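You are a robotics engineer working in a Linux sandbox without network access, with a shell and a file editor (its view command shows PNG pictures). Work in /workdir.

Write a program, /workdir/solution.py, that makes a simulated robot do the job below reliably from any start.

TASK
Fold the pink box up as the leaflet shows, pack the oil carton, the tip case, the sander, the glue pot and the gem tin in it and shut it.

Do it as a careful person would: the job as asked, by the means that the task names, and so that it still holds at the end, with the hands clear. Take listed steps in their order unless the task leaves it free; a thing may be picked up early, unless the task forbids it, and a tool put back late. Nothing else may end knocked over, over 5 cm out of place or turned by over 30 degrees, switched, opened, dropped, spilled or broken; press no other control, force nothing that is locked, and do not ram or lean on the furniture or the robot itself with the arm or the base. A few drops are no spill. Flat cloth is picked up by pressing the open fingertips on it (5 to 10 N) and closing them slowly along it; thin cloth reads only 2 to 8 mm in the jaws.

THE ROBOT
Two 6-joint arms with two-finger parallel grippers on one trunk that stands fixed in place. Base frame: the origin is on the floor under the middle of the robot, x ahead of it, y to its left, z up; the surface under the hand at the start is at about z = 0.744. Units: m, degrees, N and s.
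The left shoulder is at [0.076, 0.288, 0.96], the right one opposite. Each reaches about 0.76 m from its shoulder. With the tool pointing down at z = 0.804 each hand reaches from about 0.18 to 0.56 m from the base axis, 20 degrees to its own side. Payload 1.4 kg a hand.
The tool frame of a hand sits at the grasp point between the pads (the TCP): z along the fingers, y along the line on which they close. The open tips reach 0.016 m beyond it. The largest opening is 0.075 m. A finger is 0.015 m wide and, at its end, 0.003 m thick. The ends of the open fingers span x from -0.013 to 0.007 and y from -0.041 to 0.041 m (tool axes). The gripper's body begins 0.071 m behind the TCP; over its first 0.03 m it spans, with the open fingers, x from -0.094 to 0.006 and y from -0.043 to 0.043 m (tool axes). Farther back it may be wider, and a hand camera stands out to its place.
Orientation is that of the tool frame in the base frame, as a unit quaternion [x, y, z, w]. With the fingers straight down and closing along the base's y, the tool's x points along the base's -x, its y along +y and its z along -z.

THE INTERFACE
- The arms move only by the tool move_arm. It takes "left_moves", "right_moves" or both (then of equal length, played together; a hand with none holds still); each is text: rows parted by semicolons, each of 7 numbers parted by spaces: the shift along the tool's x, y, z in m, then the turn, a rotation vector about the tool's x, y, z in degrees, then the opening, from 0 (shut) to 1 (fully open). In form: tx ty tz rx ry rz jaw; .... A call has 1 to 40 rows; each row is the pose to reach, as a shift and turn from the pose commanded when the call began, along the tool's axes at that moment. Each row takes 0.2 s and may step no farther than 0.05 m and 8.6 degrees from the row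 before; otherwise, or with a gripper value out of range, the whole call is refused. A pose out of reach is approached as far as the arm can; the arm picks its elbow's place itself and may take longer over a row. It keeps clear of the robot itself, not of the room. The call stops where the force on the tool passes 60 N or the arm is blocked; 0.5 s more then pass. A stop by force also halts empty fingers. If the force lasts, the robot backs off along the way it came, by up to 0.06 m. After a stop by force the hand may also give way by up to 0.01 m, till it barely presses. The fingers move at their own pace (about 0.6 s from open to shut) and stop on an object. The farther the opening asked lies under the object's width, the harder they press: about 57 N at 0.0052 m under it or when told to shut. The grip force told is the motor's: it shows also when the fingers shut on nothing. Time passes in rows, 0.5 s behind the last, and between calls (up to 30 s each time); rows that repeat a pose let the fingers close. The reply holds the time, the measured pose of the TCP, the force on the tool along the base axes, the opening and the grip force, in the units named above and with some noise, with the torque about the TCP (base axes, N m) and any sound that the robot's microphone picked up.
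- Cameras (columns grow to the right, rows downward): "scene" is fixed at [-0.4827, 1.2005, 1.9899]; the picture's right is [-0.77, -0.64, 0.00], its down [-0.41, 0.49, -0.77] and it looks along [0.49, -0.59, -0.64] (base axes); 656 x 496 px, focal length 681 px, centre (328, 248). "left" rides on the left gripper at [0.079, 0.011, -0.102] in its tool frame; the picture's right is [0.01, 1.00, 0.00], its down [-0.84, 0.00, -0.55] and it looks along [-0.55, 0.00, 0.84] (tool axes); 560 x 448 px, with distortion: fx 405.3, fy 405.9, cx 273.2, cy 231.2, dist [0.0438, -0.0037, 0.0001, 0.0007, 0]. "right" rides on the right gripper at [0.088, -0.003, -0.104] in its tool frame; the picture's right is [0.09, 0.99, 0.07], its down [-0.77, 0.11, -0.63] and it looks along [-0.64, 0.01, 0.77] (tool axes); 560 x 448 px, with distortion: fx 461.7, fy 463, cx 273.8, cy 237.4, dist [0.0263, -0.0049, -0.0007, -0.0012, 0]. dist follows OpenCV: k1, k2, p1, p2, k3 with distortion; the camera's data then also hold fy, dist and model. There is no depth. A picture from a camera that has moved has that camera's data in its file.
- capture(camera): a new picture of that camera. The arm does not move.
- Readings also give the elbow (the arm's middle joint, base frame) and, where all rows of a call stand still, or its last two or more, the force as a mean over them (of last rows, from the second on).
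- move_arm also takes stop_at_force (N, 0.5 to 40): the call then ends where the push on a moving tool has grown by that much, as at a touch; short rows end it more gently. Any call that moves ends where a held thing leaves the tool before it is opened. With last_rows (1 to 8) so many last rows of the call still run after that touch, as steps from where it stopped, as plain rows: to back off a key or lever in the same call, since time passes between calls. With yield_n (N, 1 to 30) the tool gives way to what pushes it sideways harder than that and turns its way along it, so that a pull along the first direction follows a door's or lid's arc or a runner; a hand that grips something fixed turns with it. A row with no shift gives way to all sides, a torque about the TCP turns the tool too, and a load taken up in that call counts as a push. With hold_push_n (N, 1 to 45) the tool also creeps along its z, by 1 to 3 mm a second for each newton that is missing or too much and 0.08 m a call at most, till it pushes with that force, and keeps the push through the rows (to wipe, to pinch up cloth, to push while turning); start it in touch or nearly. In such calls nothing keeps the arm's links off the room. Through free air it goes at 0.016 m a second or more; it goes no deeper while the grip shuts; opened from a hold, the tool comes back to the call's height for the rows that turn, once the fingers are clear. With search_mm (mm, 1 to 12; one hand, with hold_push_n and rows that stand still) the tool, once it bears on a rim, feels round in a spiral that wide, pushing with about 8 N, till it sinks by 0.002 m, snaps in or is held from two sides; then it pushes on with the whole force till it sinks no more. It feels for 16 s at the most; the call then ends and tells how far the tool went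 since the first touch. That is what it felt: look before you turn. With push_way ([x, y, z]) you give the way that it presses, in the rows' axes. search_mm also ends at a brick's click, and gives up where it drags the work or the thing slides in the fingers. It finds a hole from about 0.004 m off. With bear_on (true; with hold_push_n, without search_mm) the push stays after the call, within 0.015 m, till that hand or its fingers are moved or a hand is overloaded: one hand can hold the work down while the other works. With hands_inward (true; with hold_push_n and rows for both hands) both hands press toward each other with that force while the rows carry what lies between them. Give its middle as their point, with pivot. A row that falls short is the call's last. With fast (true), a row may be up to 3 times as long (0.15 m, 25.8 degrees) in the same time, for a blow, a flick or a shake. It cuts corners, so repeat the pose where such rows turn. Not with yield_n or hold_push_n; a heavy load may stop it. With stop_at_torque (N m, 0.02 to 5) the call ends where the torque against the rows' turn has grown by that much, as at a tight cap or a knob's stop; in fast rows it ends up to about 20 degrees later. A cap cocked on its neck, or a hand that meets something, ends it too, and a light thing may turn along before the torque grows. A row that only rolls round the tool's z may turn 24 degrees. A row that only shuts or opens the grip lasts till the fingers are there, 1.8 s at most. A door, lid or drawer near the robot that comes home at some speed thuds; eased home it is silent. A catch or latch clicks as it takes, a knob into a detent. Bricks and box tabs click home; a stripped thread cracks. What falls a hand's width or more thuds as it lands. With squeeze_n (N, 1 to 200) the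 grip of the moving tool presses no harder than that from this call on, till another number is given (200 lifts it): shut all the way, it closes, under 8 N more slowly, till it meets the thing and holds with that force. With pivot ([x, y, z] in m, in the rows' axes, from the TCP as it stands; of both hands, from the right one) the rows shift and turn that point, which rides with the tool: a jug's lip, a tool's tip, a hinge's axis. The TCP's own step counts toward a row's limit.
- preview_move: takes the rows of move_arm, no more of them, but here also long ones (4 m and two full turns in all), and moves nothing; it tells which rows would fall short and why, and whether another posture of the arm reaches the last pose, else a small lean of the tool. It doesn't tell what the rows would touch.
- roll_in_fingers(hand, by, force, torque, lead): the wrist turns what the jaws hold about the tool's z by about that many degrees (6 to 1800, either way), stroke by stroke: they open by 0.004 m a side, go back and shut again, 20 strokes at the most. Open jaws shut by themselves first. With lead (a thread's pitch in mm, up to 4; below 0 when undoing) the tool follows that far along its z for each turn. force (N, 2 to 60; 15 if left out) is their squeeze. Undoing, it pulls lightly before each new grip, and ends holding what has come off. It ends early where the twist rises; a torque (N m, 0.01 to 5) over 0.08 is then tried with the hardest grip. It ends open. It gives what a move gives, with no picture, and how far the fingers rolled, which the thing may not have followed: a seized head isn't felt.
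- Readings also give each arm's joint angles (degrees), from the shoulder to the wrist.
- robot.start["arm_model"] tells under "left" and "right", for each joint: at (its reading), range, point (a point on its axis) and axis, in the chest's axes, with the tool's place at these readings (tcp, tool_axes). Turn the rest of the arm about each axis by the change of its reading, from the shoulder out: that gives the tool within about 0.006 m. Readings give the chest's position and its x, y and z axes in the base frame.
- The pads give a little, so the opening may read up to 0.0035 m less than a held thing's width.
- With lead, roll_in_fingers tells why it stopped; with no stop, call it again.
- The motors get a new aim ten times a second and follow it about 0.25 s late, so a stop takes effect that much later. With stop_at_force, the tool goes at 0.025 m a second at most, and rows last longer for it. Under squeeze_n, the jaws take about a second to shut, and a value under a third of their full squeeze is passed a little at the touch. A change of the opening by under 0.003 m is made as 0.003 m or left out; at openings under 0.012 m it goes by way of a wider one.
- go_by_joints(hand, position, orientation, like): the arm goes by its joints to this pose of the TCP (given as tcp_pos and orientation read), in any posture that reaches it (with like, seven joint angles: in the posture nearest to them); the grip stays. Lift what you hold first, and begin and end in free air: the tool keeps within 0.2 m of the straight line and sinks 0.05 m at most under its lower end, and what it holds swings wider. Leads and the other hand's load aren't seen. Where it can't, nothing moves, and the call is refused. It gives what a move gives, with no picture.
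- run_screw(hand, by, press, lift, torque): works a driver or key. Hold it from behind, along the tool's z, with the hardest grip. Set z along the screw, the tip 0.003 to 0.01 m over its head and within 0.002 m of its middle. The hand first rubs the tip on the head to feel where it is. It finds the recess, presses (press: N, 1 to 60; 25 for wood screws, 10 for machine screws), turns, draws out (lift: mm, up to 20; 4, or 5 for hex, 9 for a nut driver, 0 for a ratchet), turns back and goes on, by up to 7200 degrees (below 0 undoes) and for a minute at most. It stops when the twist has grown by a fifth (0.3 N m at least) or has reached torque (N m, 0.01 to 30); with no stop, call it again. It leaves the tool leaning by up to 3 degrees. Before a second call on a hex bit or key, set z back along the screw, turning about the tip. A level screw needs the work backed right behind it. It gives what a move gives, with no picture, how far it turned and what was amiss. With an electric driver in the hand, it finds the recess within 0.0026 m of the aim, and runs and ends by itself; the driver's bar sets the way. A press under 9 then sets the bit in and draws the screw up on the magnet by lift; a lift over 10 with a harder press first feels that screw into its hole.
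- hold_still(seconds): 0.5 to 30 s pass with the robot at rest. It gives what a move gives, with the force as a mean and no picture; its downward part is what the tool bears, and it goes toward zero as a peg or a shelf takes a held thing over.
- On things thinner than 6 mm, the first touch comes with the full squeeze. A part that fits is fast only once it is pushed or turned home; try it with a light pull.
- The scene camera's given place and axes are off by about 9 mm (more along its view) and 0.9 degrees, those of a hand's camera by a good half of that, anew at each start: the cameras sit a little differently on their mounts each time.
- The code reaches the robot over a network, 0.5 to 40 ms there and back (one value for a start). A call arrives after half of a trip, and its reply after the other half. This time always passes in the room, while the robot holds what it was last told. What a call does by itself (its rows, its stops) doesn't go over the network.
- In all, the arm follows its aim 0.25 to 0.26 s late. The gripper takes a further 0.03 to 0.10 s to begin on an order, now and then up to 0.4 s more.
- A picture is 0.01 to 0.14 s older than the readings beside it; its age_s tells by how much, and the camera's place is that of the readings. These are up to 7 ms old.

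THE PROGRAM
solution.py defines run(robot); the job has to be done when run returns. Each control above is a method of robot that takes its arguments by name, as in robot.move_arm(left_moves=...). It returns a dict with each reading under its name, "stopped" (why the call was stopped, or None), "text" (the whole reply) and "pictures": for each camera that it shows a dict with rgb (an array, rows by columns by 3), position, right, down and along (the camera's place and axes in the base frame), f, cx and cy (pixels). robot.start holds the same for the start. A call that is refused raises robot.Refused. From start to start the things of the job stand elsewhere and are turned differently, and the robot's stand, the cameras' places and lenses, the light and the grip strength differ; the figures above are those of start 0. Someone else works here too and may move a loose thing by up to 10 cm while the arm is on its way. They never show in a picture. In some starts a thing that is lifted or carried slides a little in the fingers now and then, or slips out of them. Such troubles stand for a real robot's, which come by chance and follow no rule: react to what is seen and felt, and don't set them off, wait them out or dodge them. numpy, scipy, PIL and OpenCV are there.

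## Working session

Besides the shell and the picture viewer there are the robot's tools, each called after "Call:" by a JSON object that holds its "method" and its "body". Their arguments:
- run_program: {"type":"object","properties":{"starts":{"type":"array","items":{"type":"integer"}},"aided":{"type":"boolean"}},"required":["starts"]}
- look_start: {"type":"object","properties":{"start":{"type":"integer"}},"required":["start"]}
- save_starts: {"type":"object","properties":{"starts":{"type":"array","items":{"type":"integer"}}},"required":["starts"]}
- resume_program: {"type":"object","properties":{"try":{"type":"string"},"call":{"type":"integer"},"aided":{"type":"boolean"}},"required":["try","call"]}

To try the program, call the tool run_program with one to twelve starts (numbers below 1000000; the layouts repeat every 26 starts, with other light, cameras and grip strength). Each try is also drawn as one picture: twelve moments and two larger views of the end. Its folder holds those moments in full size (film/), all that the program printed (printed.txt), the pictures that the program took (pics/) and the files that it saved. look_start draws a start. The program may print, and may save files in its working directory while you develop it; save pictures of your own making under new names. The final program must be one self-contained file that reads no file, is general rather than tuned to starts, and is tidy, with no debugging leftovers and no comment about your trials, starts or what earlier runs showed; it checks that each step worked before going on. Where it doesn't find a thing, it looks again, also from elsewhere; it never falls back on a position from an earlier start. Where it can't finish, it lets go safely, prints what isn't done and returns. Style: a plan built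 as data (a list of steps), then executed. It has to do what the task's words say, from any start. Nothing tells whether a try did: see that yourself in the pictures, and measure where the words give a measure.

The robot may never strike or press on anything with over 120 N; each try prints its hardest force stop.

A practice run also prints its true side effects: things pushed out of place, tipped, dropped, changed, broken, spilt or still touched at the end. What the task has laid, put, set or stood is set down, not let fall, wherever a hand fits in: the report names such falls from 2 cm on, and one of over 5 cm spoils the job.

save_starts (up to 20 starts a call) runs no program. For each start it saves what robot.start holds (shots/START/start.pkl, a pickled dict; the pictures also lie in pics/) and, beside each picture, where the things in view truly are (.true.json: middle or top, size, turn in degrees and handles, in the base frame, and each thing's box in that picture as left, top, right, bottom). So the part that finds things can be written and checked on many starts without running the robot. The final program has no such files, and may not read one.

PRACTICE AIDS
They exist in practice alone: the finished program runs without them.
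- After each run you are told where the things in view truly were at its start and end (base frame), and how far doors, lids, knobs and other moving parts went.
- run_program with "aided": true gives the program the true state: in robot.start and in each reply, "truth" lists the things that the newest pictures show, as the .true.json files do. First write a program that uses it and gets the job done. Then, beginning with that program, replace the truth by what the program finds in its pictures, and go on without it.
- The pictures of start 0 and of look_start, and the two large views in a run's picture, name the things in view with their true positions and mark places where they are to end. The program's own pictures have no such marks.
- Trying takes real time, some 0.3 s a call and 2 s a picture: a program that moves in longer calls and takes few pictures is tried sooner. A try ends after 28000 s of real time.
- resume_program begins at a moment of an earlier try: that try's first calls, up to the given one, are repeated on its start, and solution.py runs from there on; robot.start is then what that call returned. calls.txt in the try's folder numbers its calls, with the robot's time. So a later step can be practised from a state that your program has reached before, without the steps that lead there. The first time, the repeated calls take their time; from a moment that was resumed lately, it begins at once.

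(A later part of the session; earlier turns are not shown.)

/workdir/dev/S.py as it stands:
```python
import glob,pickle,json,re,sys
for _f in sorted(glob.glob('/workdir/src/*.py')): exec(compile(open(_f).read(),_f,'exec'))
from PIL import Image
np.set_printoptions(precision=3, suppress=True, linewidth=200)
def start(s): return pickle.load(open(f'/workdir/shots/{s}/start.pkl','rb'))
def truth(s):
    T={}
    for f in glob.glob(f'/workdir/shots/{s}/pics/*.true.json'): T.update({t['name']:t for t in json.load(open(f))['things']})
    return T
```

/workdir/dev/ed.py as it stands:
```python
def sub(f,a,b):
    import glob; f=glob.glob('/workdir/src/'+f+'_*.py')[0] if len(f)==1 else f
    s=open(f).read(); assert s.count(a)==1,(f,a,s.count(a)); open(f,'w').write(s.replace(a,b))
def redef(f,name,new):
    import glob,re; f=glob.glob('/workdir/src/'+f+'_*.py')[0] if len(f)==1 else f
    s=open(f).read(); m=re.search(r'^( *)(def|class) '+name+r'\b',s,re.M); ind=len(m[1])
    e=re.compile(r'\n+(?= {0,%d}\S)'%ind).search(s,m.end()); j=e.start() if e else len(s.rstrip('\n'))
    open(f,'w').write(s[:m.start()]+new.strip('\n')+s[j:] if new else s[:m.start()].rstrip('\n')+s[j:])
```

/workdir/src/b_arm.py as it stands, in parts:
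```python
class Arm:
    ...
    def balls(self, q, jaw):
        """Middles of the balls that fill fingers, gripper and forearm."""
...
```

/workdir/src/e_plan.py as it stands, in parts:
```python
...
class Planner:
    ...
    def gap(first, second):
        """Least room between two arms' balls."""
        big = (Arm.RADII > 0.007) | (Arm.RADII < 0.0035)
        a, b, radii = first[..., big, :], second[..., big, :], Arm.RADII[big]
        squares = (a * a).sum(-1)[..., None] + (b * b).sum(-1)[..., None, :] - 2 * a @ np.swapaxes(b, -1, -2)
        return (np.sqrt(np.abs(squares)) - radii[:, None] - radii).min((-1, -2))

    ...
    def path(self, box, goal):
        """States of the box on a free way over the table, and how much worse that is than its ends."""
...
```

```bash
cd /workdir && cat src/e_plan.py
```

```text
@dataclass
class Stroke:
    """Candidates for one hand's way: its aims, what each candidate costs, and the panels it may touch."""

    hand: str
    aims: list
    cost: np.ndarray
    touches: tuple = ()
    margin: float = 0.0  # room to leave beyond the usual
    boxes: list = ()  # states of the box to keep clear of, in place of those of the move


def shortfall(room, wanted):
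    """Penalty that is 0 with the wanted room, 1 with none, and grows fast beyond."""
    lack = np.maximum(1 - room / wanted, 0)
    return lack ** 2 + 4 * np.maximum(lack - 0.8, 0)


class Planner:
    """Chooses poses and routes that keep the arms clear of each other, the box and the room."""

    BODY = [Block(np.eye(3), np.zeros(3), np.array(low), np.array(high)) for low, high in (
        ((-0.13, -0.4, 0.86), (0.14, 0.4, 0.93)), ((-0.08, -0.08, 0), (0.08, 0.08, 1.8)),
        ((0, 0.25, 0.92), (0.17, 0.35, 1.05)), ((0, -0.35, 0.92), (0.17, -0.25, 1.05)))]
    USABLE = 6.0  # highest cost of a way that may be taken
    WANTED = np.where(np.arange(len(Arm.RADII)) < Arm.FINGERS, 0.008, 0.02)

    def __init__(self, rig):
        self.rig, self.obstacles, self.table = rig, {}, TABLE
        self.edge = 0, 0  # of the table: how far ahead of the robot it runs, and its slope
        self.shunned = []  # hands and joint angles with which a move has come to grief
        self.random = np.random.default_rng(0)

    def clearance(self, balls, box, touches=()):
        """Free room around each ball."""
        room = balls[..., 2] - self.table
        for name in touches:
            room = np.minimum(room, (box.slab(name) if name in PANELS else self.obstacles[name]).distance(balls))
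        if touches:
            room[..., Arm.RADII < 0.009] = 1
        for block in (*self.BODY, *(b for n, b in self.obstacles.items() if n not in touches),
                      *(box.slab(name) for name in PANELS if name not in touches)):
            room = np.minimum(room, block.distance(balls))
        return room - Arm.RADII

    @staticmethod
    def gap(first, second):
        """Least room between two arms' balls."""
        big = (Arm.RADII > 0.007) | (Arm.RADII < 0.0035)
        a, b, radii = first[..., big, :], second[..., big, :], Arm.RADII[big]
        squares = (a * a).sum(-1)[..., None] + (b * b).sum(-1)[..., None, :] - 2 * a @ np.swapaxes(b, -1, -2)
        return (np.sqrt(np.abs(squares)) - radii[:, None] - radii).min((-1, -2))

    def rate(self, stroke, boxes, keep):
        """The best candidates of a stroke: index, cost, and the balls as they stand and as commanded."""
        arm = self.rig.arm[stroke.hand]
        q, room = map(np.array, zip(*(arm.inverse(*aim.pose) for aim in stroke.aims)))
        cost = stroke.cost + shortfall(room.min(0), 10) + (((q[0] - self.rig.joints(stroke.hand)) / 500) ** 2).sum(1)
        cost += sum(np.exp(-(((q[0] - joints) / 35) ** 2).sum(1)) for hand, joints in self.shunned if hand == stroke.hand)
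        best = np.argsort(cost + 0.3 * self.random.random(len(cost)))[:np.clip((cost < cost.min() + 2).sum(), keep, 800)]
        cost, worst, balls = cost[best], 0, []
        for joints, aim, box in zip(q[:, best], (aim.pick(best) for aim in stroke.aims), stroke.boxes or boxes):
            led = joints + arm.strain(joints, aim.at, aim.force) - self.rig.offset[stroke.hand]
            balls.append([arm.balls(joints, aim.jaw), arm.balls(led, aim.jaw) - arm.shift])
            ends = np.minimum(led - arm.limits[:, 0], arm.limits[:, 1] - led).min(-1)
            body = np.min([block.distance(balls[-1][1]) - Arm.RADII for block in self.BODY], (0, 2))
            near = shortfall(self.clearance(balls[-1][0], box, stroke.touches), self.WANTED + stroke.margin).max(-1)
            worst = np.maximum(worst, near + shortfall(ends, 4) + shortfall(body, 0.03))
        order = np.argsort(cost + worst)[:keep]
        return best[order], (cost + worst)[order], np.moveaxis(np.array(balls, np.float32), 2, 0)[order]

    def ranking(self, boxes, strokes):
        """Costs and ways of the usable pairs of two strokes' candidates, the best first."""
        index, cost, balls = self.rate(strokes[0], boxes, 12)
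        if cost[0] > self.USABLE:
            return
        others, extra, beside = self.rate(strokes[1], boxes, 500)
        total, checked = cost[:, None] + extra + 0.15, set()
        while total.min() < self.USABLE:
            i, k = np.unravel_index(total.argmin(), total.shape)
            if i in checked:
                yield total[i, k], {s.hand: [aim.pick(n) for aim in s.aims] for s, n in zip(strokes, (index[i], others[k]))}
                total[:, k] = np.inf
                total[i] += np.inf if len(index) > 1 else 0
            else:
                gaps = self.gap(balls[i], beside).min(1) - [0, 0.012]
                total[i] += shortfall(gaps, np.array([0.035, 0.018])).max(-1) - 0.15
                checked.add(i)

    def overhang(self, places, least=0.064):
        """Penalty for the box's middle near the table's edge."""
        return shortfall(places[..., 0] - self.edge[0] - self.edge[1] * places[..., 1] - least, 0.03)

    def crowding(self, box, poses):
        """Penalty for the box at poses (x, y, heading) near other things."""
        places = np.concatenate([poses[..., :2], np.full_like(poses[..., :1], box.origin[2])], -1)
        rim = (box.rim - box.origin) @ rot(Z, box.turn - poses[..., 2]) + places[..., None, :]
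        room = np.min([block.distance(rim).min(-1) for block in self.obstacles.values()], 0)
        return shortfall(room, 0.03)

    def path(self, box, goal):
        """States of the box on a free way over the table, and how much worse that is than its ends."""
        ends = np.array([[*b.origin[:2], b.turn] for b in (box, goal)])
        s = np.linspace(0, 1, 9)[:, None]
        bulges = np.c_[tuple(grid((0, -0.03, 0.03, -0.06), (0, -0.03, 0.03), (0, -12, 12)))]
        poses = ends[0] + s * (ends[1] - ends[0]) + 4 * s * (1 - s) * bulges[:, None]
        bad = self.crowding(box, poses) + self.overhang(poses, 0.025)
        price = bad.max(1) - bad[:, [0, -1]].max(1)
        best = np.argmin(price + np.abs(bulges) @ [2, 2, 0.005])
        return [box.moved(*pose) for pose in poses[best]], price[best]

    def stations(self, box, wish):
        """Free places for the box, spreading out from the wished one. It can be turned only by a standing side."""
        turns = range(-60, 81, 10) if box.standing else [box.turn]
        poses = np.c_[tuple(grid(np.arange(0.3, 0.53, 0.02), np.arange(0, 0.31, 0.02), turns))]
        bad, scale = self.crowding(box, poses) + self.overhang(poses), np.array([0.04, 0.07, 20])
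        score = np.linalg.norm((poses - wish) / scale, axis=1) + 4 * bad + 100 * (bad > 0.7)
        for _ in range(60):
            best = np.argmin(score)
            if score[best] < 100 and self.path(box, box.moved(*poses[best]))[1] < 1.5:
                yield box.moved(*poses[best])
            score += 3 * np.exp(-(((poses - poses[best]) / scale) ** 2).sum(1))

    def route(self, aims, box):
        """Rows of joint angles that take the hands to these aims through free air."""
        rig = self.rig
        ends = np.array([[rig.arm[h].inverse(*a.get(h, rig.aim[h]).pose)[0] for h in HANDS] for a in ({}, aims)])
        moving = np.ptp(ends, axis=0).max(1, keepdims=True) > 0

        def curve(bulges, count):
            s = np.linspace(0, 1, count)[:, None, None]
            bulge = (1 - s) * bulges[:, :1] + s * bulges[:, 1:]
            return ends[0] + s * (ends[1] - ends[0]) + 4 * s * (1 - s) * bulge

        def price(bulges):
            q = curve(bulges, 26)
            balls = [rig.arm[h].balls(q[:, :, k], max(rig.aim[h].jaw, aims.get(h, rig.aim[h]).jaw))
                     for k, h in enumerate(HANDS)]
            bad = shortfall(self.gap(*balls), 0.04)
            for k, h in enumerate(HANDS):
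                if h in aims:
                    low, high = rig.arm[h].limits.T
                    bad += shortfall(np.minimum(q[:, :, k] - low, high - q[:, :, k]).min(-1), 5)
                    bad += shortfall(self.clearance(balls[k], box).min(-1), 0.025)
            return np.maximum(bad - bad[:, [0, -1]].max(1, keepdims=True), 0).sum(1)

        best, spread = np.zeros((1, 2, 2, 6)), 16
        for _ in range(6 if price(best)[0] > 0.02 else 0):
            tries = best + spread * moving * self.random.normal(size=(60, 2, 2, 6)) * np.linspace(0, 1, 60)[:, None, None, None]
            best, spread = tries[[np.argmin(price(tries) + (tries ** 2).sum((1, 2, 3)) / 2e4)]], spread * 0.8
        fine = curve(best, 200)[0]
        way = np.r_[0, np.cumsum((np.abs(np.diff(fine, axis=0)) / [6, 7, 7, 8, 8, 8]).max((1, 2)))]
        eased = (1 - np.cos(np.linspace(0, np.pi, int(way[-1] * 1.2) + 4))) / 2
        return fine[np.minimum(np.searchsorted(way, eased * way[-1]), 199)], price(best)[0]
```

```bash
cd /workdir && cat src/j_job.py src/m_shut.py src/z_run.py; tail -5 runs/123_start28/printed.txt | cut -c1-300; tail -5 runs/123_start38/printed.txt | cut -c1-300
```

```text
class Job:
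    """What is known of the work, and the doings that all steps share."""

    def __init__(self, robot):
        self.rig = Rig(robot)
        self.eyes, self.planner = Eyes(self.rig), Planner(self.rig)
        self.box = Box(np.array([0.4, 0.15, TABLE]), 0)  # where to look first
        self.goods = {}  # where each thing to pack was last seen
        self.unseen = {}  # where a close look has failed to show a thing
        self.packed = {}  # where each packed thing lies, in the box's own axes
        self.begun = []  # hands and joint angles with which the latest move began
        self.achieved = set()

    @property
    def loose(self):
        """The creases that are bent, and not locked by the front wall's tabs."""
        locked = LOCKED if "front wall" in self.achieved else ()
        return [name for name, angle in self.box.angles.items() if abs(angle) > 3 and name not in locked]

    def choose(self, boxes, strokes):
        """Cost, route and ways of the best pair of candidates that the robot's own check allows."""
        for cost, ways in islice(self.planner.ranking(boxes, strokes), 7):
            route, price = self.planner.route({h: way[0] for h, way in ways.items()}, boxes[0])
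            if price < 2 and self.rig.allows(route, ways):
                return cost, route, ways
        return np.inf, None, None

    def engage(self, choice):
        """Bring the hands to the beginnings of the chosen ways."""
        _, route, ways = choice
        if not ways:
            raise Failed("the hands find no room")
        self.begun = list(zip(HANDS, route[-1]))
        self.rig.travel(route, {h: way[0] for h, way in ways.items()})
        return next(iter(ways)), *ways.values()

    def cheapest(self, drafts):
        return min((self.choose(*draft) for draft in drafts), key=lambda choice: choice[0])

    def viewer(self, hand, target, count=1, swing=0, dip=60):
        return viewing(hand, self.eyes.mount[hand], target, swing - 50 * SIGN[hand], count, dip)

    def pictures(self, targets, swing=0, dip=60):
        self.engage(self.choose([self.box], [self.viewer(h, target, 1, swing, dip) for h, target in zip(HANDS, targets)]))
        return [self.eyes.take(camera) for camera in Eyes.CAMERAS]

    def adopt(self, box, share):
        if share > Eyes.ENOUGH:
            self.box, self.planner.table = box, box.origin[2] - CARD / 2
        return share > Eyes.ENOUGH

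    def look(self, *creases):
        """Find the box's place and the angles of these creases, from elsewhere if need be."""
        views, middles = [], [self.box.place(name, PANELS[name].outline.mean(0)) for name in creases]
        for swing in (0, 30, -30):
            views += self.pictures([np.mean([self.box.rim.mean(0), *middles * 3], 0)] * 2, swing)
            box = self.eyes.search(views, self.eyes.relocate(views[-3:], self.box) if swing else self.box, creases)
            if self.adopt(*self.eyes.fit(views, box, sorted({*creases, *self.loose}))):
                return
        raise Failed("the box is not to be made out")

    def glance(self, *creases):
        """Follow a small shift of the box and the folding of these creases, with the hands where they are."""
        views, box = [self.eyes.take(camera) for camera in Eyes.CAMERAS], self.box
        for name in creases:
            box = self.eyes.scan(views, box, name)
        if not self.adopt(*self.eyes.fit(views, box, sorted({*creases, *self.loose}), (20, 12, 8, 5, 3))):
            raise Failed("the box is not where it was")
        if np.abs(self.box.rim - box.rim).max() > 0.04:
            raise Failed("the box has moved")

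    def stand(self, draft, station):
        """Choose how to do a move. If it can't be done well here, first shift the box toward the station."""
        choice = self.cheapest(draft(self.box, h) for h in HANDS)
        least, goal = choice[0] + self.planner.overhang(self.box.origin) - 0.5, None
        for count, box in enumerate(self.planner.stations(self.box, station) if least > 0.5 else ()):
            cost = self.cheapest(draft(box, h) for h in HANDS)[0]
            if cost < least:
                least, goal = cost, box
            if least < 0.6 + 0.1 * count:
                break
        if goal:
            self.shift(goal)
            return self.cheapest(draft(self.box, h) for h in HANDS * 2)
        return choice

    def shift(self, goal):
        """Move the box: by a side if one stands, else with fingertips on its floor."""
        path = self.planner.path(self.box, goal)[0]
        boxes = [path[0]] * 2 + path + [path[-1]] * 2
        strokes = [gripping(h, boxes, side_grip(side), [0.45] * 2 + [0] * len(path) + [0.45] * 2)
                   for h in HANDS for side in self.box.standing]
        hand, way, _ = self.engage(self.cheapest(
            (boxes, [stroke, self.viewer(OTHER[stroke.hand], self.box.origin, len(boxes))])
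            for stroke in strokes or [sliding(h, boxes) for h in HANDS]))
        self.rig.move({hand: way[1:3]}, rows=4)
        self.rig.move({hand: [aim.shifted(0.004 * Z) if strokes else aim for aim in way[2:-2]]}, 0.06)
        self.rig.move({hand: way[-3:]}, rows=3)
        self.box = goal
        self.look()

    @contextmanager
    def holding(self, draft, station):
        """One hand holds the box while the other does a move. Gives that hand, its way and the holder's.

        The draft makes the box's states and both hands' strokes from a box and the working hand."""
        hand, way, hold = self.engage(self.stand(draft, station))
        planned = self.box
        self.rig.move({OTHER[hand]: hold[1:4]}, 0.06, 4)
        self.glance()
        way, hold = ([aim.carried(planned, self.box) for aim in aims] for aims in (way, hold))
        yield hand, way, hold
        self.rig.move({OTHER[hand]: hold[2::-1]}, rows=3)

    def let_go(self):
        """Open what grips and draw both hands back along their fingers."""
        rig = self.rig
        rig.relax()
        rig.squeeze, top = 200, self.box.rim[:, 2].max() + 0.03
        opened = {h: replace(aim, jaw=min(1, aim.jaw + 0.25)) for h, aim in rig.aim.items()}
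        with suppress(Failed):
            rig.move(opened, rows=3)
            rig.move({h: backed(aim, 0.06 * (aim.at[2] < top)) for h, aim in opened.items()})
        rig.relax()

    def expect(self, hand, least, most, complaint):
        if not least < self.rig.gap(hand) < most:
            raise Failed(complaint)

    def recover(self, subject):
        self.planner.shunned += self.begun
        self.let_go()
        with suppress(Failed):
            if "blank" in self.achieved:
                self.look(*FRONT if subject in FRONT else [name for name in PANELS if name in subject])


SHUT = {"back wall": 88, "lid": 92, "flap": 88}


def on_lid(opening, along, above=0, push=(0, 0), gap=45, slant=30):
    """The inner fingertip on the lid, at a distance from its crease; the outer one hangs before the flap."""
    back, down = rot(Z, -opening)[:2, 0], -rot(Z, -opening)[:2, 1]
    return Row((153.2, 48.3) - along * back - (above + 1.5) * down, slant - opening, gap, push @ np.array([back, down]), 1)


def tuck_draft(box, hand):
    """One hand swings the lid over and then backs the box up. The other stops the box from sliding,
    then takes the lid over and tucks the flap in."""
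    def swing(angles, push=0, off=4, along=25):
        place, normal = riding(angles, [48.3, along], off)
        return Row(place, max(42, 124 - sum(angles)), 0, push * normal)

    def stop(place, push=0):
        return Row(place, 42, 0, (push, 0))

    wall, lid, flap = (box.angles[name] for name in (*BACK, "flap"))
    over, ajar = swing((90, 76), 1.5, along=80), min(180 - wall - lid, 21)
    moments = [  # back wall, lid and flap; the hand behind; the hand in front
        ((wall, lid, flap), swing((wall, lid), off=40, along=50), stop((-45, 75))),
        ((wall, lid, flap), swing((wall, lid), off=15, along=35), stop((-15, 25))),
        ((wall, lid, flap), swing((wall, lid), along=30), stop((-4, 25))),
        ((65, 47, flap), swing((65, 47), 2), stop((-4, 25), 1)),
        ((80, 53, flap), swing((80, 53), 3.5), stop((-4, 25), 1.5)),
        ((90, 66, flap), swing((90, 64), 5.5), stop((-4, 25), 1.5)),
        ((90, 72, flap), swing((90, 79), 2.5, along=80), stop((-4, 22), 2)),
        ((90, 70, flap), over, stop((-40, 60))),
        ((90, 70, flap), over, on_lid(23, 150, 45, slant=40)),
        ((90, 70, flap), over, on_lid(23, 126, 20, slant=35)),
        ((90, 70, flap), over, on_lid(ajar, 126)),
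        ((86, 72, flap), stop((-15, 70)), on_lid(ajar, 126)),
        ((86, 72, flap), stop((-17, 36)), on_lid(ajar, 126)),
        ((86, 72, flap), stop((-7, 36)), on_lid(ajar, 115)),
        ((86, 72, 90), stop((-7, 36), 2.5), on_lid(ajar, 105, 0, (3.5, 0))),
        ((86, 72, 108), stop((-7, 36), 4), on_lid(ajar, 98, 1, (5, 0))),
        ((86, 84, 105), stop((-7, 36), 4), on_lid(10, 98, 1, (5, 0.5))),
        ((86, 84, 95), stop((-7, 36), 1.5), on_lid(10, 98, 0, (2, 1), 54, 23)),
        ((86, 84, 95), stop((-7, 36)), on_lid(9, 98, 0, (0, 1), 75, 16)),
        ((86, 90, 92), stop((-17, 36)), on_lid(1.5, 98, 0, (0, 1), 75, 12)),
        ((86, 90, 92), stop((-45, 75)), on_lid(3, 110, 60, gap=75, slant=20)),
    ]
    states, behind, before = zip(*moments)
    return [box.folded(dict(zip((*BACK, "flap"), state))) for state in states], [
        across(hand, box, "front wall", before, (*FRONT, *FRONT_EARS, "lid", "flap"), range(-30, 31, 10)),
        across(OTHER[hand], box, "back wall", behind, (*BACK, "left back ear", "right back ear"), range(-60, 61, 15), (-20, 0, 20))]


def bear_down(rig, hand, aims, least, most):
    """Go to these aims; the hand presses harder and harder until it has come down to its own. Returns the push."""
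    for push in range(max(least, 0), most + 1):
        rig.move({**aims, hand: replace(aims[hand], force=aims[hand].force - push * Z)}, 0.04, 3)
        if rig.where(hand)[2] < aims[hand].at[2] + 0.0005:
            break
    return push


def set_lid(job, hand, flush):
    """Ease the lid down and hold it there while its creases set. The flap's friction then keeps it shut."""
    bear_down(job.rig, hand, {hand: flush.shifted(0)}, 1, 11)
    for _ in range(2):
        job.rig.wait(30)
    job.rig.move({hand: flush.shifted(0.01 * Z)}, rows=8)


def tuck_lid(job):
    hand, before, behind = job.engage(job.stand(tuck_draft, (0.37, 0.11, 70)))
    rig, other, push = job.rig, OTHER[hand], 0
    rig.move({hand: before[:7], other: behind[:7]}, 0.06, 4)
    rig.wait(30)  # fresh creases spring so hard that they would push the box away
    along = job.box.folded({"back wall": 90, "lid": 76}).frame("lid")[0][:, 0]
    stuck = along * np.clip((rig.where(other) - behind[6].at) @ along, -0.04, 0)  # a finger that doesn't slide would drag the box
    behind[6:11] = [replace(aim, at=aim.at + stuck) for aim in behind[6:11]]
    rig.move({hand: before[6:-5], other: behind[6:-5]}, 0.06, 4)
    for front, back in zip(before[-5:-2], behind[-5:-2]):
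        push = bear_down(rig, hand, {hand: front, other: back}, push - 1, 4)
    rig.move({other: behind[-2]})
    set_lid(job, hand, before[-2])
    rig.move({hand: before[-1], other: behind[-1]})


def shut_lid(job, _):
    def opening():
        return 180 - sum(job.box.angles[crease] for crease in BACK)

    if opening() > 10:
        tuck_lid(job)
    else:
        shut = job.box.folded(SHUT)
        hand, way, _ = job.engage(job.cheapest(
            ([shut] * 3, [pinning(h, shut, 3, 0, [(250, 0, 0)], "lid"), job.viewer(OTHER[h], shut.origin, 3)]) for h in HANDS))
        set_lid(job, hand, way[2].shifted(0.003 * Z))
        job.rig.move({hand: way[0]})
    job.box = job.box.folded(SHUT)
    job.look(*BACK)
    return opening() < 4


@dataclass
class Step:
    """An attempt on a subject; it is repeated until it reports that it has worked."""

    title: str
    attempt: callable
    subject: str
    tries: int = 7


PLAN = [
    Step("find the", survey, "blank"),
    Step("fold up the", fold_sides, "left side and right side", 16),
    *(Step("fold in the", fold_ear, f"{side} {end} ear") for side in HANDS[::-1] for end in ("front", "back")),
    Step("fold and lock the", fold_front, "front wall"),
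    Step("raise the", fold_back, "back wall"),
    *(Step("fold in the", fold_wing, f"{side} wing") for side in HANDS),
    Step("fold in the", fold_flap, "flap"),
    *(Step("pack the", pack, name, 16) for name in GOODS),
    Step("shut the", shut_lid, "lid"),
]


def carry_out(job, step):
    job.planner.shunned.clear()
    for _ in range(step.tries):
        try:
            if step.subject in job.achieved or step.attempt(job, step.subject):
                job.achieved.add(step.subject)
                return True
        except (Failed, job.rig.robot.Refused) as trouble:
            print(f"{step.subject}: {trouble}")
            job.recover(step.subject)
    return False


def run(robot):
    job = Job(robot)
    for number, step in enumerate(PLAN):
        if not carry_out(job, step):
            job.let_go()
            print("Not done:", "; ".join(f"{step.title} {step.subject}" for step in PLAN[number:]))
            return
    print("The box is folded, packed and shut.")
```

```bash
cd /workdir && cat src/k_fold.py
```

```text
MIDDLE = [(u, v, 0) for u in (-40, 0, 40) for v in (-60, -30, 0, 30, 60)]  # places to pin the floor


def survey(job, _):
    """Find the blank and what stands around it, and learn the cameras' errors from its outline."""
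    eyes, planner = job.eyes, job.planner
    eyes.level.clear()
    views = [eyes.take("scene")]
    planner.obstacles |= find_leaflet(views, TABLE) or {}
    for swing, x in ((-20, 0.42), (-60, 0.5)):
        views += job.pictures([(x, 0.15, TABLE), (x, -0.2, TABLE)], swing, 65)
    score, blank = find_blank(views)
    if score < 0.5:
        raise Failed("no blank in sight")
    job.box = blank
    for shots in (((0, 60), (35, 75), (-35, 75)), ((45, 50), (-45, 50))):
        close = [view for shot in shots for view in job.pictures([job.box.origin] * 2, *shot)]
        eyes.learn_levels(close, job.box, (50, 25))
        blank, shown = face_blank(close, job.box)
        if not job.adopt(*eyes.fit(close, blank, (), (30, 30, 20, 12, 8, 5, 3, 3), shown)):
            raise Failed("the blank's outline is unclear")
        eyes.learn_levels(close, job.box)
        views += close
    for hand in HANDS:
        eyes.see_fingertips(hand, [view for view in views if view.camera == hand])
    job.look()
    for view in views:
        eyes.seat(view, eyes.known[eyes.errors(view.camera)])
        eyes.tint(view)
    board, leaflet = find_board(views, planner.table), find_leaflet(views[::3][:3], planner.table)
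    if not board or not leaflet:
        raise Failed("board or leaflet not in sight")
    planner.obstacles = {"board": board, **leaflet, **find_towel(views, job.box)}
    planner.edge = find_edge(views, job.box)
    return True


def catch_draft(name, box, hand):
    """Two strokes at a side's edge, one for when it lies flat and one for when it has risen a little."""
    def rows(tilt, push):
        return [Row((-58, 50), tilt, 45), Row((-58, 13), tilt, 45), Row((-58, 0), tilt, 45, (0, -3.5)),
                Row((-50, 0), tilt, 45, (1, -0.7)), Row((-46, 0), tilt, 45, (2.5, -0.7)),
                Row((-46, 0), tilt, 45, (5, -2)), Row((-46, 0), tilt, 45, (push, -4)),
                *(Row((-46, rise), tilt, 45, (push, 0)) for rise in (11, 18, 25, 32)),
                Row((-39, 24), tilt, 45), Row((-68, 34), 25, 45)]

    stroke = across(hand, box, name, rows(8, 16) + rows(22, 15), (), (-20, -10, 0, 10, 20))
    hold = pinning(OTHER[hand], box, len(stroke.aims), 26, np.outer((-60, -40, -20, 10), PANELS[name].way))
    hold.aims = [replace(pin, force=pin.force - 0.5 * (1 - Z) * aim.force) for pin, aim in zip(hold.aims, stroke.aims)]
    return [box] * len(stroke.aims), [stroke, hold]


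def catch_side(job, name):
    """Catch a flat side's edge with a fingertip and prise it up. Each stroke lets the next get deeper under it."""
    with job.holding(partial(catch_draft, name), (0.37, 0.07, 0)) as (hand, way, hold):
        planned = job.box
        for _ in range(4):
            part = slice(0, 13) if job.box.angles[name] < 2 else slice(13, 26)
            aims = [aim.carried(planned, job.box) for aim in way[part]]
            job.rig.move({hand: aims[:3]}, 0.06)
            level = (job.rig.where(hand) - aims[2].at) * Z
            job.rig.move({hand: [replace(aim, at=aim.at + level) for aim in aims[3:]], OTHER[hand]: hold[part][3:]}, rows=3)
            job.glance(name)
            if job.box.angles[name] > 20:
                break
    job.look(name)


def sweep_side(job, name):
    """Push a raised side well past upright and keep it there, so that it springs back to upright."""
    def arc(angle, push=0, radius=36.5):
        place, normal = riding([angle], [radius], 4)
        return Row(place, 30, 0, push * normal)

    def draft(box, hand):
        rows = [Row((-66, 60), 30), Row((-62, 6), 30), arc(15), *map(arc, (45, 70, 90, 110, 130), (1.5, 2.5, 4, 5.5, 7)),
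                arc(148, 15), *(arc(angle, 0, 38.5) for angle in (135, 110, 90, 70)), Row((-25, 90), 30)]
        boxes = [box.folded({name: angle}) for angle in [box.angles[name]] * 4 + [70, 90, 110, 130, 148, 135, 110, 90, 85, 85]]
        return boxes, [across(hand, box, name, rows, (), range(-30, 31, 10)),
                       pinning(OTHER[hand], box, len(rows), 26, np.outer((10, -20, -50), PANELS[name].way))]

    with job.holding(draft, (0.37, 0.07, 0)) as (hand, way, _):
        job.rig.move({hand: way[:3]}, 0.06)
        job.rig.insist(hand, way[3:8])
        job.rig.move({hand: way[8]}, 0.06)
        job.rig.wait(8)
        job.rig.move({hand: way[9:]})
    ears = [ear for ear in PANELS if PANELS[ear].parent == name]
    job.box = job.box.folded({name: 85, **dict.fromkeys(ears, -12)})
    job.look(name, *ears)


def fold_sides(job, _):
    """First prise up what is in easy reach; once a side stands, the box can be moved by it."""
    costs = {name: job.cheapest(catch_draft(name, job.box, h) for h in HANDS)[0] for name in SIDES if job.box.angles[name] <= 20}
    easy = [name for name, cost in costs.items() if cost < 1]
    raised = [name for name in SIDES if 20 < job.box.angles[name] <= 76]
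    if easy:
        catch_side(job, easy[-1])
    elif raised:
        sweep_side(job, raised[0])
    elif costs:
        catch_side(job, min(costs, key=costs.get))
    return all(job.box.angles[name] > 76 for name in SIDES)


def swung(box, name, angles, leans):
    """States of the box with a tab at these angles, and the lid leaning forward by so much more."""
    return [box.folded({name: angle}).nudged([0, 0, 0, 0.65 * lean, 0.35 * lean], BACK) for angle, lean in zip(angles, leans)]


def roll_tab(job, name, peak, station, leans=(0, 0)):
    """Take a tab by its faces and turn it about its crease; the lid may lean at the peak and at the end."""
    now, rest = job.box.angles[name], 0.58 * peak + 2
    angles = [now] * 2 + [*np.linspace(now, peak, 5), (peak + rest) / 2] + [rest] * 3
    leans = [0, 0, *np.linspace(0, leans[0], 5), np.mean(leans)] + [leans[1]] * 3

    def draft(box, hand):
        boxes = swung(box, name, angles, leans)
        return boxes, [gripping(hand, boxes, tab_grip(name), [0.45] * 2 + [0] * 7 + [0.4] * 2),
                       pinning(OTHER[hand], box, len(boxes), 15, MIDDLE)]

    with job.holding(draft, station) as (hand, way, _):
        job.rig.move({hand: way[:3]}, rows=4)
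        job.expect(hand, 0.001, 0.0035, "the fingers missed the " + name)
        job.rig.move({hand: way[3:7]}, 0.06, 4)
        job.rig.wait(peak / 16)
        job.rig.move({hand: way[7:]}, rows=3)
    job.box = job.box.folded({name: rest})


def crimp_tab(job, name, draft, seconds, station):
    """Pinch a half-folded tab flat on its parent, so that it springs back to square."""
    with job.holding(draft, station) as (hand, way, _):
        job.rig.move({hand: way[:3]}, 0.06)
        job.rig.move({hand: way[3:-5]}, 0.06, 2 * seconds)
        job.rig.move({hand: replace(way[-5], jaw=0)}, rows=4 + 5 * seconds)
        both = 0.0033 < job.rig.gap(hand) < 0.007
        job.rig.move({hand: way[-4:]}, rows=2)
    job.box = job.box.folded({name: 90} if both else {})
    job.look(*[name] * (not both))
    return both


def fold_ear(job, name):
    rows = [(12, 14, 0, 0), (12, 14, 0, 0), (0, 12, 1, 0), (0, 6, 1.5, 0), (0, 4, 1.8, 0),
            (0, 0, 0.8, 0), (0, 2, 0, 0), (0, 3, 0, 0), (5, 12, 0, 0), (5, 12, 0, 0)]

    def draft(box, hand):
        now = min(box.angles[name], 80)
        boxes = [box.folded({name: angle, PANELS[name].parent: side}) for angle, side in zip(
            (now, now, (now + 95) / 2, 95, 125, 150, 140, 110, 80, 80), [85] * 6 + [92] * 4)]
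        return boxes, [crimping(hand, boxes, tab_grip(name), rows), pinning(OTHER[hand], box, len(rows), 15, MIDDLE)]

    if job.box.angles[name] < 28:
        roll_tab(job, name, 70, (0.42, 0.07, 10))
        job.look()
    return crimp_tab(job, name, draft, 2, (0.41, 0.07, 5))


def fold_wing(job, name):
    """The lid is floppy: the finger behind it leans it on the other hand, so that it can't slip away."""
    rows = [(12, 10, 0, 36), (12, 10, 0, 36), (-2, 8, 0, 36), (0, 0.1, 0, 36), (0, 0.1, 0.7, 34), (0, 0.1, 1.7, 32),
            (0, 0.1, 3.5, 26), (0, 1, 6, 14), (0, 0, 4, 0), (0, 2, 0, 0), (0, 3, 0, 0), (5, 12, 0, 0), (5, 12, 0, 0)]
    sign = SIGN[name.split()[0]]

    def draft(box, hand):
        now, upright = min(box.angles[name], 80), 90 - sum(box.angles[crease] for crease in BACK)
        boxes = swung(box, name, (now, now, now, now, now / 2 + 43, 86, 103, 125, 150, 140, 110, 94, 94),
                      np.r_[0, 0, 0, np.add([26, 29, 31, 29, 24, 18, 12, 7, 4, 4], upright)])
        return boxes, [crimping(hand, boxes, Grip(name, [(190, sign * 117, 0)], -125 * sign, 35), rows),
                       propping(OTHER[hand], box.folded(dict.fromkeys(BACK, 45)), boxes[3], len(rows), 18)]

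    if job.box.angles[name] < 50:
        roll_tab(job, name, 106, (0.38, 0.08, 5 * sign), (0, 14))
        job.look(*BACK)
    return job.box.angles[name] > 88 or crimp_tab(job, name, draft, 4, (0.36, 0.1, 20 * sign))


def front_draft(rows, box, hand):
    """One hand clamps a side while the other works across the front wall."""
    boxes = [box] * 3 + [box.folded(dict.fromkeys(LOCKED, 90))] * (len(rows) - 3)
    return boxes, [across(hand, box, "front wall", rows, FRONT + FRONT_EARS, range(-45, 46, 15), (-15, 0, 15), (-0.02, 0, 0.02)),
                   clamping(OTHER[hand], boxes, side_grip(OTHER[hand], (10, 0)), 15)]


def raise_front(job):
    """Tip the box by its side to get a fingertip under the front's edge, then sweep that up."""
    def edge(angle, push, depth, tilt):
        return Row(riding([angle], [102.5], 0)[0] + [2 + depth * np.tan(np.radians(tilt)), -depth], tilt, 70, (push, 0))

    rows = [Row((-118, 70), 18, 70), Row((-116, 3), 18, 70), Row((-100, 1), 18, 70, (1, 0)), Row((-95, 1), 18, 70, (3, 0)),
            edge(14, 4, 20, 18), edge(20, 4.5, 20, 18), edge(30, 4.5, 20, 18), edge(45, 3.5, 20, 18), edge(60, 3, 20, 15),
            edge(75, 2, 20, 15), edge(88, 2, 24, 15), edge(60, 0, 24, 15), edge(35, 0, 15, 15), Row((-100, 100), 15, 70)]
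    with job.holding(partial(front_draft, rows), (0.47, 0.08, 0)) as (hand, way, hold):
        job.rig.move({OTHER[hand]: hold[3].shifted(0.05 * Z)}, 0.06)
        job.rig.move({hand: way[:4]}, 0.06, 3)
        job.rig.move({OTHER[hand]: hold[3]}, 0.06)
        job.rig.move({hand: way[4:]}, 0.06, 3)
    job.box = job.box.folded({"front wall": 42})


def lock_front(job):
    """Roll the inner wall over the ears, pinch the double wall and press it home till its tabs click."""
    raised, bent = job.box.angles["front wall"], job.box.angles["wall top"] + job.box.angles["inner wall"]

    def inner(wall, bend, push, off=1.5):
        """The inner finger rides on the inner wall; as that comes level, the outer one drops behind the front wall."""
        wall, bend = max(wall, raised), max(bend, bent)
        place, normal = riding([wall, 0.8 * bend, 0.2 * bend], [48, 6.7, 31], off)
        tilt, gap = (np.interp(bend, (26, 62, 82, 102, 122), values) for values in ((20, 20, 15, 14, 14), (0, 65, 65, 45, 42)))
        level = wall + bend > 165
        return Row(place - [3 * (not level), 0], tilt, gap, push * normal + [2 * level, 0], 1)

    def rising(wall, push, off=1.5):
        """An inner wall that is already bent would catch on the sides if it were pushed: then push the front wall."""
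        place, normal = riding([max(wall, raised)], [38], off)
        return inner(wall, wall / 10, push, off) if bent < 60 else Row(place, 20, 75 if wall < 80 else 46, push * normal)

    def pinch(tilt, gap, place):
        return Row(place, tilt, gap, finger=1)

    first = rising(0, 0, off=22)
    rolling = [replace(first, place=first.place + [-15, 55]), first, rising(0, 1), rising(65, 1.5), rising(77, 2),
               rising(87, 2.5), *(inner(91, bend, 2.5 + (bend - bent) / 30) for bend in range(26, 123, 16) if bend > min(bent, 105) - 10)]
    rows = [*rolling, pinch(0, 0, (8, 27)), pinch(-10, 35, (27, 17)), pinch(-10, 0, (2, 19)), pinch(-1, 0, (3, 21)),
            pinch(0, 75, (30, 27)), pinch(0, 75, (30, 90))]
    rig, clicks = job.rig, job.rig.clicks
    with job.holding(partial(front_draft, rows), (0.47, 0.08, 0)) as (hand, way, _):
        rig.insist(hand, way[:-6])
        rig.move({hand: way[-6:-2]}, 0.06, 8)
    if rig.clicks == clicks:
        seat_front(job, hand, way[-4:-2])
    rig.move({hand: way[-2:]}, rows=3)
    return rig.clicks > clicks


def seat_front(job, hand, pinch):
    """One hand rocks the double wall in a light pinch while the other presses on its top, harder until it clicks."""
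    rig, clicks, other = job.rig, job.rig.clicks, OTHER[hand]
    box = job.box.folded(dict.fromkeys(LOCKED, 90))
    *_, press = job.engage(job.choose([box] * 4, [staying(hand, pinch[-1], 4, LOCKED), seating(other, box)]))
    rig.squeeze = 12
    rig.settle(other, press[1:3])
    for share in (0.55, 0.8, 1, 1):
        rig.move({other: replace(rig.aim[other], force=share * press[-1].force)}, rows=3)
        rig.move({hand: pinch}, 0.06, 5)
        if rig.clicks > clicks:
            rig.move({hand: replace(pinch[-1], jaw=0.3)}, rows=20)
            break
    rig.move({other: press[2::-1]})
    rig.squeeze = 200


def fold_front(job, name):
    def raised():
        return sum(job.box.angles[crease] for crease in FRONT) > 25

    if not raised():
        raise_front(job)
        job.look(*FRONT)
    if raised() and lock_front(job):
        job.achieved.add(name)
        job.box = job.box.folded(dict.fromkeys(LOCKED, 90))
    job.look(*FRONT * (name not in job.achieved))
    return name in job.achieved


def raise_back(job):
    """Lift the tray to get fingertips under a wing, and carry the back wall and the lid up on them."""
    def draft(box, hand):
        lifted = replace(box, origin=box.origin + 0.07 * Z)
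        states = [(18, 0), (18, 0), (35, 10), (60, 10), (88, 12), (91, 25), (91, 38), (75, 35), (50, 25), (50, 25)]
        boxes = [box] * 4 + [lifted] * 3 + [box.folded({"back wall": wall, "lid": lid}) for wall, lid in states]
        hold = clamping(OTHER[hand], boxes, front_grip(OTHER[hand]), 12)
        hold.aims[4:8] = [aim.shifted(0) for aim in hold.aims[4:8]]
        stroke = sweeping(hand, [lifted] * 4 + boxes[4:], hand + " wing", [(u, SIGN[hand] * 100, 0) for u in (230, 200)],
                          [0] * 7 + [1, 2, 4, 2, 2, 4, 3, 0, 0, 0], [0.035] * 6 + [0.03] + [0] * 10)
        for k in (0, 1, 2, 3, 4, -1):
            stroke.aims[k] = backed(stroke.aims[k], 0.07)
        return boxes, [stroke, hold]

    with job.holding(draft, (0.35, 0.1, 0)) as (hand, way, hold):
        job.rig.move({hand: way[4:14], OTHER[hand]: hold[4:14]}, rows=4)
        job.rig.wait(4)
        job.rig.move({hand: way[14:]}, rows=4)
    job.box = job.box.folded({"back wall": 46, "lid": 22})


def crease_lid(job):
    """Take a wing by its edge and bend the lid with it, so that the lid stays upright."""
    def draft(box, hand):
        states = [(55, 40), (55, 65), (52, 88), (50, 48), (50, 48), (50, 48)]
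        boxes = [box] * 3 + [box.folded({"back wall": wall, "lid": lid}) for wall, lid in states]
        grip = Grip(hand + " wing", [(u, SIGN[hand] * 105, 0) for u in (215, 235, 195)], -90 * SIGN[hand], touches=("lid",))
        return boxes, [gripping(hand, boxes, grip, [0.6] * 2 + [0] * 5 + [0.4] * 2),
                       clamping(OTHER[hand], boxes, front_grip(OTHER[hand]), 8)]

    with job.holding(draft, (0.37, 0.1, 0)) as (hand, way, _):
        job.rig.move({hand: way[:3]}, rows=4)
        job.expect(hand, 0.001, 0.0035, "the fingers missed the wing")
        job.rig.move({hand: way[3:6]}, 0.06, 4)
        job.rig.wait(4)
        job.rig.move({hand: way[6:]}, rows=3)
    job.box = job.box.folded({"back wall": 49, "lid": 44})


def fold_back(job, name):
    if job.box.angles[name] < 25:
        raise_back(job)
        job.look(name, "lid")
    if job.box.angles[name] >= 25:
        crease_lid(job)
        job.look(name, "lid")
    return job.box.angles[name] + job.box.angles["lid"] > 78


def fold_flap(job, name):
    roll_tab(job, name, 115, (0.39, 0.1, 5), (-40, 0))
    job.look(*BACK, name)
    return job.box.angles[name] > 45
```

```bash
cd /workdir && python3 - <<'E'
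import sys; sys.path.insert(0,'dev')
from ed import *
sub('e',"gaps = self.gap(balls[i], beside).min(1) - [0, 0.012]","gaps = np.array([self.gap(balls[i], other).min(0) for other in beside]) - [0, 0.012]")
E
cat dev/dry.py | head -50; ls runs/123_start28; tail -3 runs/123_start28/calls.txt | cut -c1-200; ls -la runs/123_start28/*.txt; free -m
```

```text
"""kinematic dry run: python3 dev/dry.py START.. ; perfect robot and eyes"""
import os,sys; os.environ['OMP_NUM_THREADS']=os.environ['OPENBLAS_NUM_THREADS']='1'
exec(open('/workdir/dev/S.py').read()); import time
class Fake:
    class Refused(Exception): pass
    def __init__(s,n): s.start=start(n); s.r={k:v for k,v in s.start.items()}; s.r.update(stopped=None,text='click')
    def move_arm(s,**kw):
        s.r=dict(s.r)
        for h in HANDS:
            rows=kw[h+'_moves'].split(';'); v=np.array(rows[-1].split(),float); R=Rotation.from_quat(s.r[h+'_orientation'])
            s.r[h+'_tcp_pos']=s.r[h+'_tcp_pos']+R.apply(v[:3]); s.r[h+'_orientation']=(R*Rotation.from_rotvec(np.radians(v[3:6]))).as_quat(); s.r[h+'_gripper_width']=max(v[6]*.075,.0034)
        s.r['t']+=.2*len(rows)+.5; return s.r
    def hold_still(s,seconds): s.r['t']+=seconds; return s.r
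    def preview_move(s,**kw): return {'text':''}
    def capture(s,camera): return s.start
def S(a,k=1,d=0): return ','.join(('%.'+str(d)+'f')%(x*k) for x in np.ravel(a))
_h=open('/workdir/dev/h.py').read(); exec(_h[_h.index('def plain('):_h.index('class Spy')])
def world(n):
    j=Job(Fake(n)); j.T=truth(n); W=fancy(pickle.load(open('/workdir/dev/worlds.pkl','rb'))[n]); j.adopt(W['box'],1)
    j.planner.obstacles,j.planner.edge=W['obst'],W['edge']; j.achieved.add('blank'); return j
def look(j,*names):
    for k in names:
        if k.endswith('side') and j.box.angles[k]<20: j.box=j.box.folded({k:40})
Job.look=look; Job.glance=look
OUT=[]; _e=Job.engage; _s=Job.shift; _r=Planner.ranking; _st=Job.stand
def ranking(p,*a):
    p.n=getattr(p,'n',0)+1; p.c=9
    for r in _r(p,*a): p.c=r[0]; yield r
def engage(j,c): OUT.append('%s%.1f'%(list(c[2] or '-')[0][0],c[0])); return _e(j,c)
def shift(j,g): OUT.append('[%s,%.0f'%(S(g.origin[:2],100),g.turn)); _s(j,g); OUT[-1]+=']'
Planner.ranking,Job.engage,Job.shift=ranking,engage,shift
def why(j,boxes,strokes):
    c,ways=next(j.planner.ranking(boxes,strokes)); B={}; P=j.planner; print('cost %.2f'%c)
    for s in strokes:
        h=s.hand; arm=j.rig.arm[h]; out=[]; B[h]=[]
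        for a,box in zip(ways[h],boxes):
            q,room=arm.inverse(*a.pose); bl=arm.balls(q,a.jaw); B[h].append(bl); cl=P.clearance(bl,box,s.touches); J=np.minimum(q-arm.limits[:,0],arm.limits[:,1]-q)
            out.append((room,J.argmin()+1 if abs(J.min()-room)<1e-6 else 0,cl.min()*1000,cl.argmin(),1000*min((k.distance(bl)-Arm.RADII).min() for k in P.BODY)))
        o=np.array(out); i,k,m=o[:,0].argmin(),o[:,2].argmin(),o[:,4].argmin()
        print('   ',h,'z',S(ways[h][1].axes[:,2],1,1),'x',S(ways[h][1].axes[:,0],1,1),'room %.0f J%d @%d'%(o[i,0],o[i,1],i),'clear %.0f ball%d @%d'%(o[k,2],o[k,3],k),'body %.0f @%d'%(o[m,4],m))
    if len(B)>1: g=P.gap(*map(np.array,B.values())); print('    gap %.0f @%d'%(g.min()*1000,g.argmin()))
    return ways
def dry(n):
    j=world(n); t=time.time(); OUT.clear()
    for step in [s for s in PLAN[1:] if s.subject not in GOODS]:
        OUT.append('|'+''.join(w[0] for w in step.subject.upper().split()))
        try:
            for _ in range(4 if 'side' in step.subject else 1): step.attempt(j,step.subject)
        except Failed as e: OUT.append('FAIL'); j.box=j.box.folded({'back wall':49,'lid':44} if step.subject=='back wall' else dict.fromkeys(FRONT if step.subject=='front wall' else [step.subject],88))
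        j.achieved.add(step.subject)
calls.txt
film
film.png
log.txt
pics
printed.txt
solution.py
41 28.9 s capture
42 32.9 s preview_move
43 35.3 s preview_move
-rw-r--r-- 1 agent agent 811 Jan  1  1970 runs/123_start28/calls.txt
-rw-r--r-- 1 agent agent 220 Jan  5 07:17 runs/123_start28/log.txt
-rw-r--r-- 1 agent agent   0 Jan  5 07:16 runs/123_start28/printed.txt
               total        used        free      shared  buff/cache   available
Mem:            3984         359        3649          13         198        3624
Swap:              0           0           0
```

```bash
cd /workdir && cat dev/L.sh; bash dev/L.sh 123_start33 '== lid' '== end' 90 200
```

```text
# L.sh RUN_START from to lines width
sed -n "/$2/,/$3/p" /workdir/runs/$1/log.txt | sed -e ':a' -e '/\\$/N; s/\\\n */ /; ta' | grep -v "${6:-^$}" | sed -E 's/ d -?[0-9]+,-?[0-9]+,-?[0-9]+,-?[0-9.]+//' | cut -c1-${5:-130} | head -$4; echo
== lid #743 t1126 cpu146
 > tuck_draft #743
  shift to 360,100 70
  look v244 0.85 (360,99,70) RBE=91/? LW=98/95 RW=93/94
  .stand right -,-,-,0.6,0.1,0.3,-,0.2,0.1,-,0.6,-,0.6 rej0 5s
  look v247 0.84 (377,193,66) LBE=87/? WT=90/79 BW=69/? LID=30/51 LW=93/94 FL=88/55
 > tuck_draft #781
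  .stand right -,0.1 rej0 1s
  look v250 0.67 (406,293,61) BW=43/? LID=40/52
 > tuck_draft #805
  shift to 360,100 70
  look v253 0.82 (369,140,70) LBE=89/88 BW=48/? LID=44/49 LW=97/93 FL=75/66
  .stand right -,-,-,0.4,0.6,0.3,-,-,0.1,-,0.1,-,0.1 rej0 5s
  look v256 0.73 (393,241,65) BW=90/? LID=3/52 RW=103/93 FL=89/55
 > tuck_draft #842
  shift to 360,100 70
  look v259 0.61 (361,99,70) BW=83/? LID=15/51 FL=97/55
  .stand right -,-,-,0.1,3.9,3.3,1.9,0.4,0.1,-,0.1,-,0.1 rej0 6s
  look v262 0.29 (362,134,68) LBE=92/? BW=41/? LID=46/56 LW=92/92 FL=88/27
  look v265 0.79 (383,186,68) LBE=86/88 BW=56/? LID=50/56 LW=96/92 RW=92/93
 > tuck_draft #896
  .stand right -,0.1 rej0 1s
  look v268 0.74 (381,185,69) BW=50/? LID=59/56 LW=92/92 FL=86/34
 > tuck_draft #930
  .stand right -,0.1 rej0 1s
  look v271 0.73 (422,320,62) RBE=87/? BW=76/? LID=21/55 RW=88/88 FL=88/-6
 > tuck_draft #954
  shift to 360,100 70
  look v274 0.70 (382,149,65) BW=65/? LID=27/52 LW=95/92 RW=94/88
  .stand right -,-,-,0.1,-,4.2,-,-,0.2,-,0.1,-,0.1 rej0 5s
  look v277 0.36 (364,134,71) BW=81/? LID=48/56 LW=90/90
  look v280 0.74 (344,78,71) RBE=86/88 BW=52/? LID=55/56 LW=94/90 RW=88/88 FL=79/-6
GAVE UP lid
== end #1012 t2195 cpu187
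```

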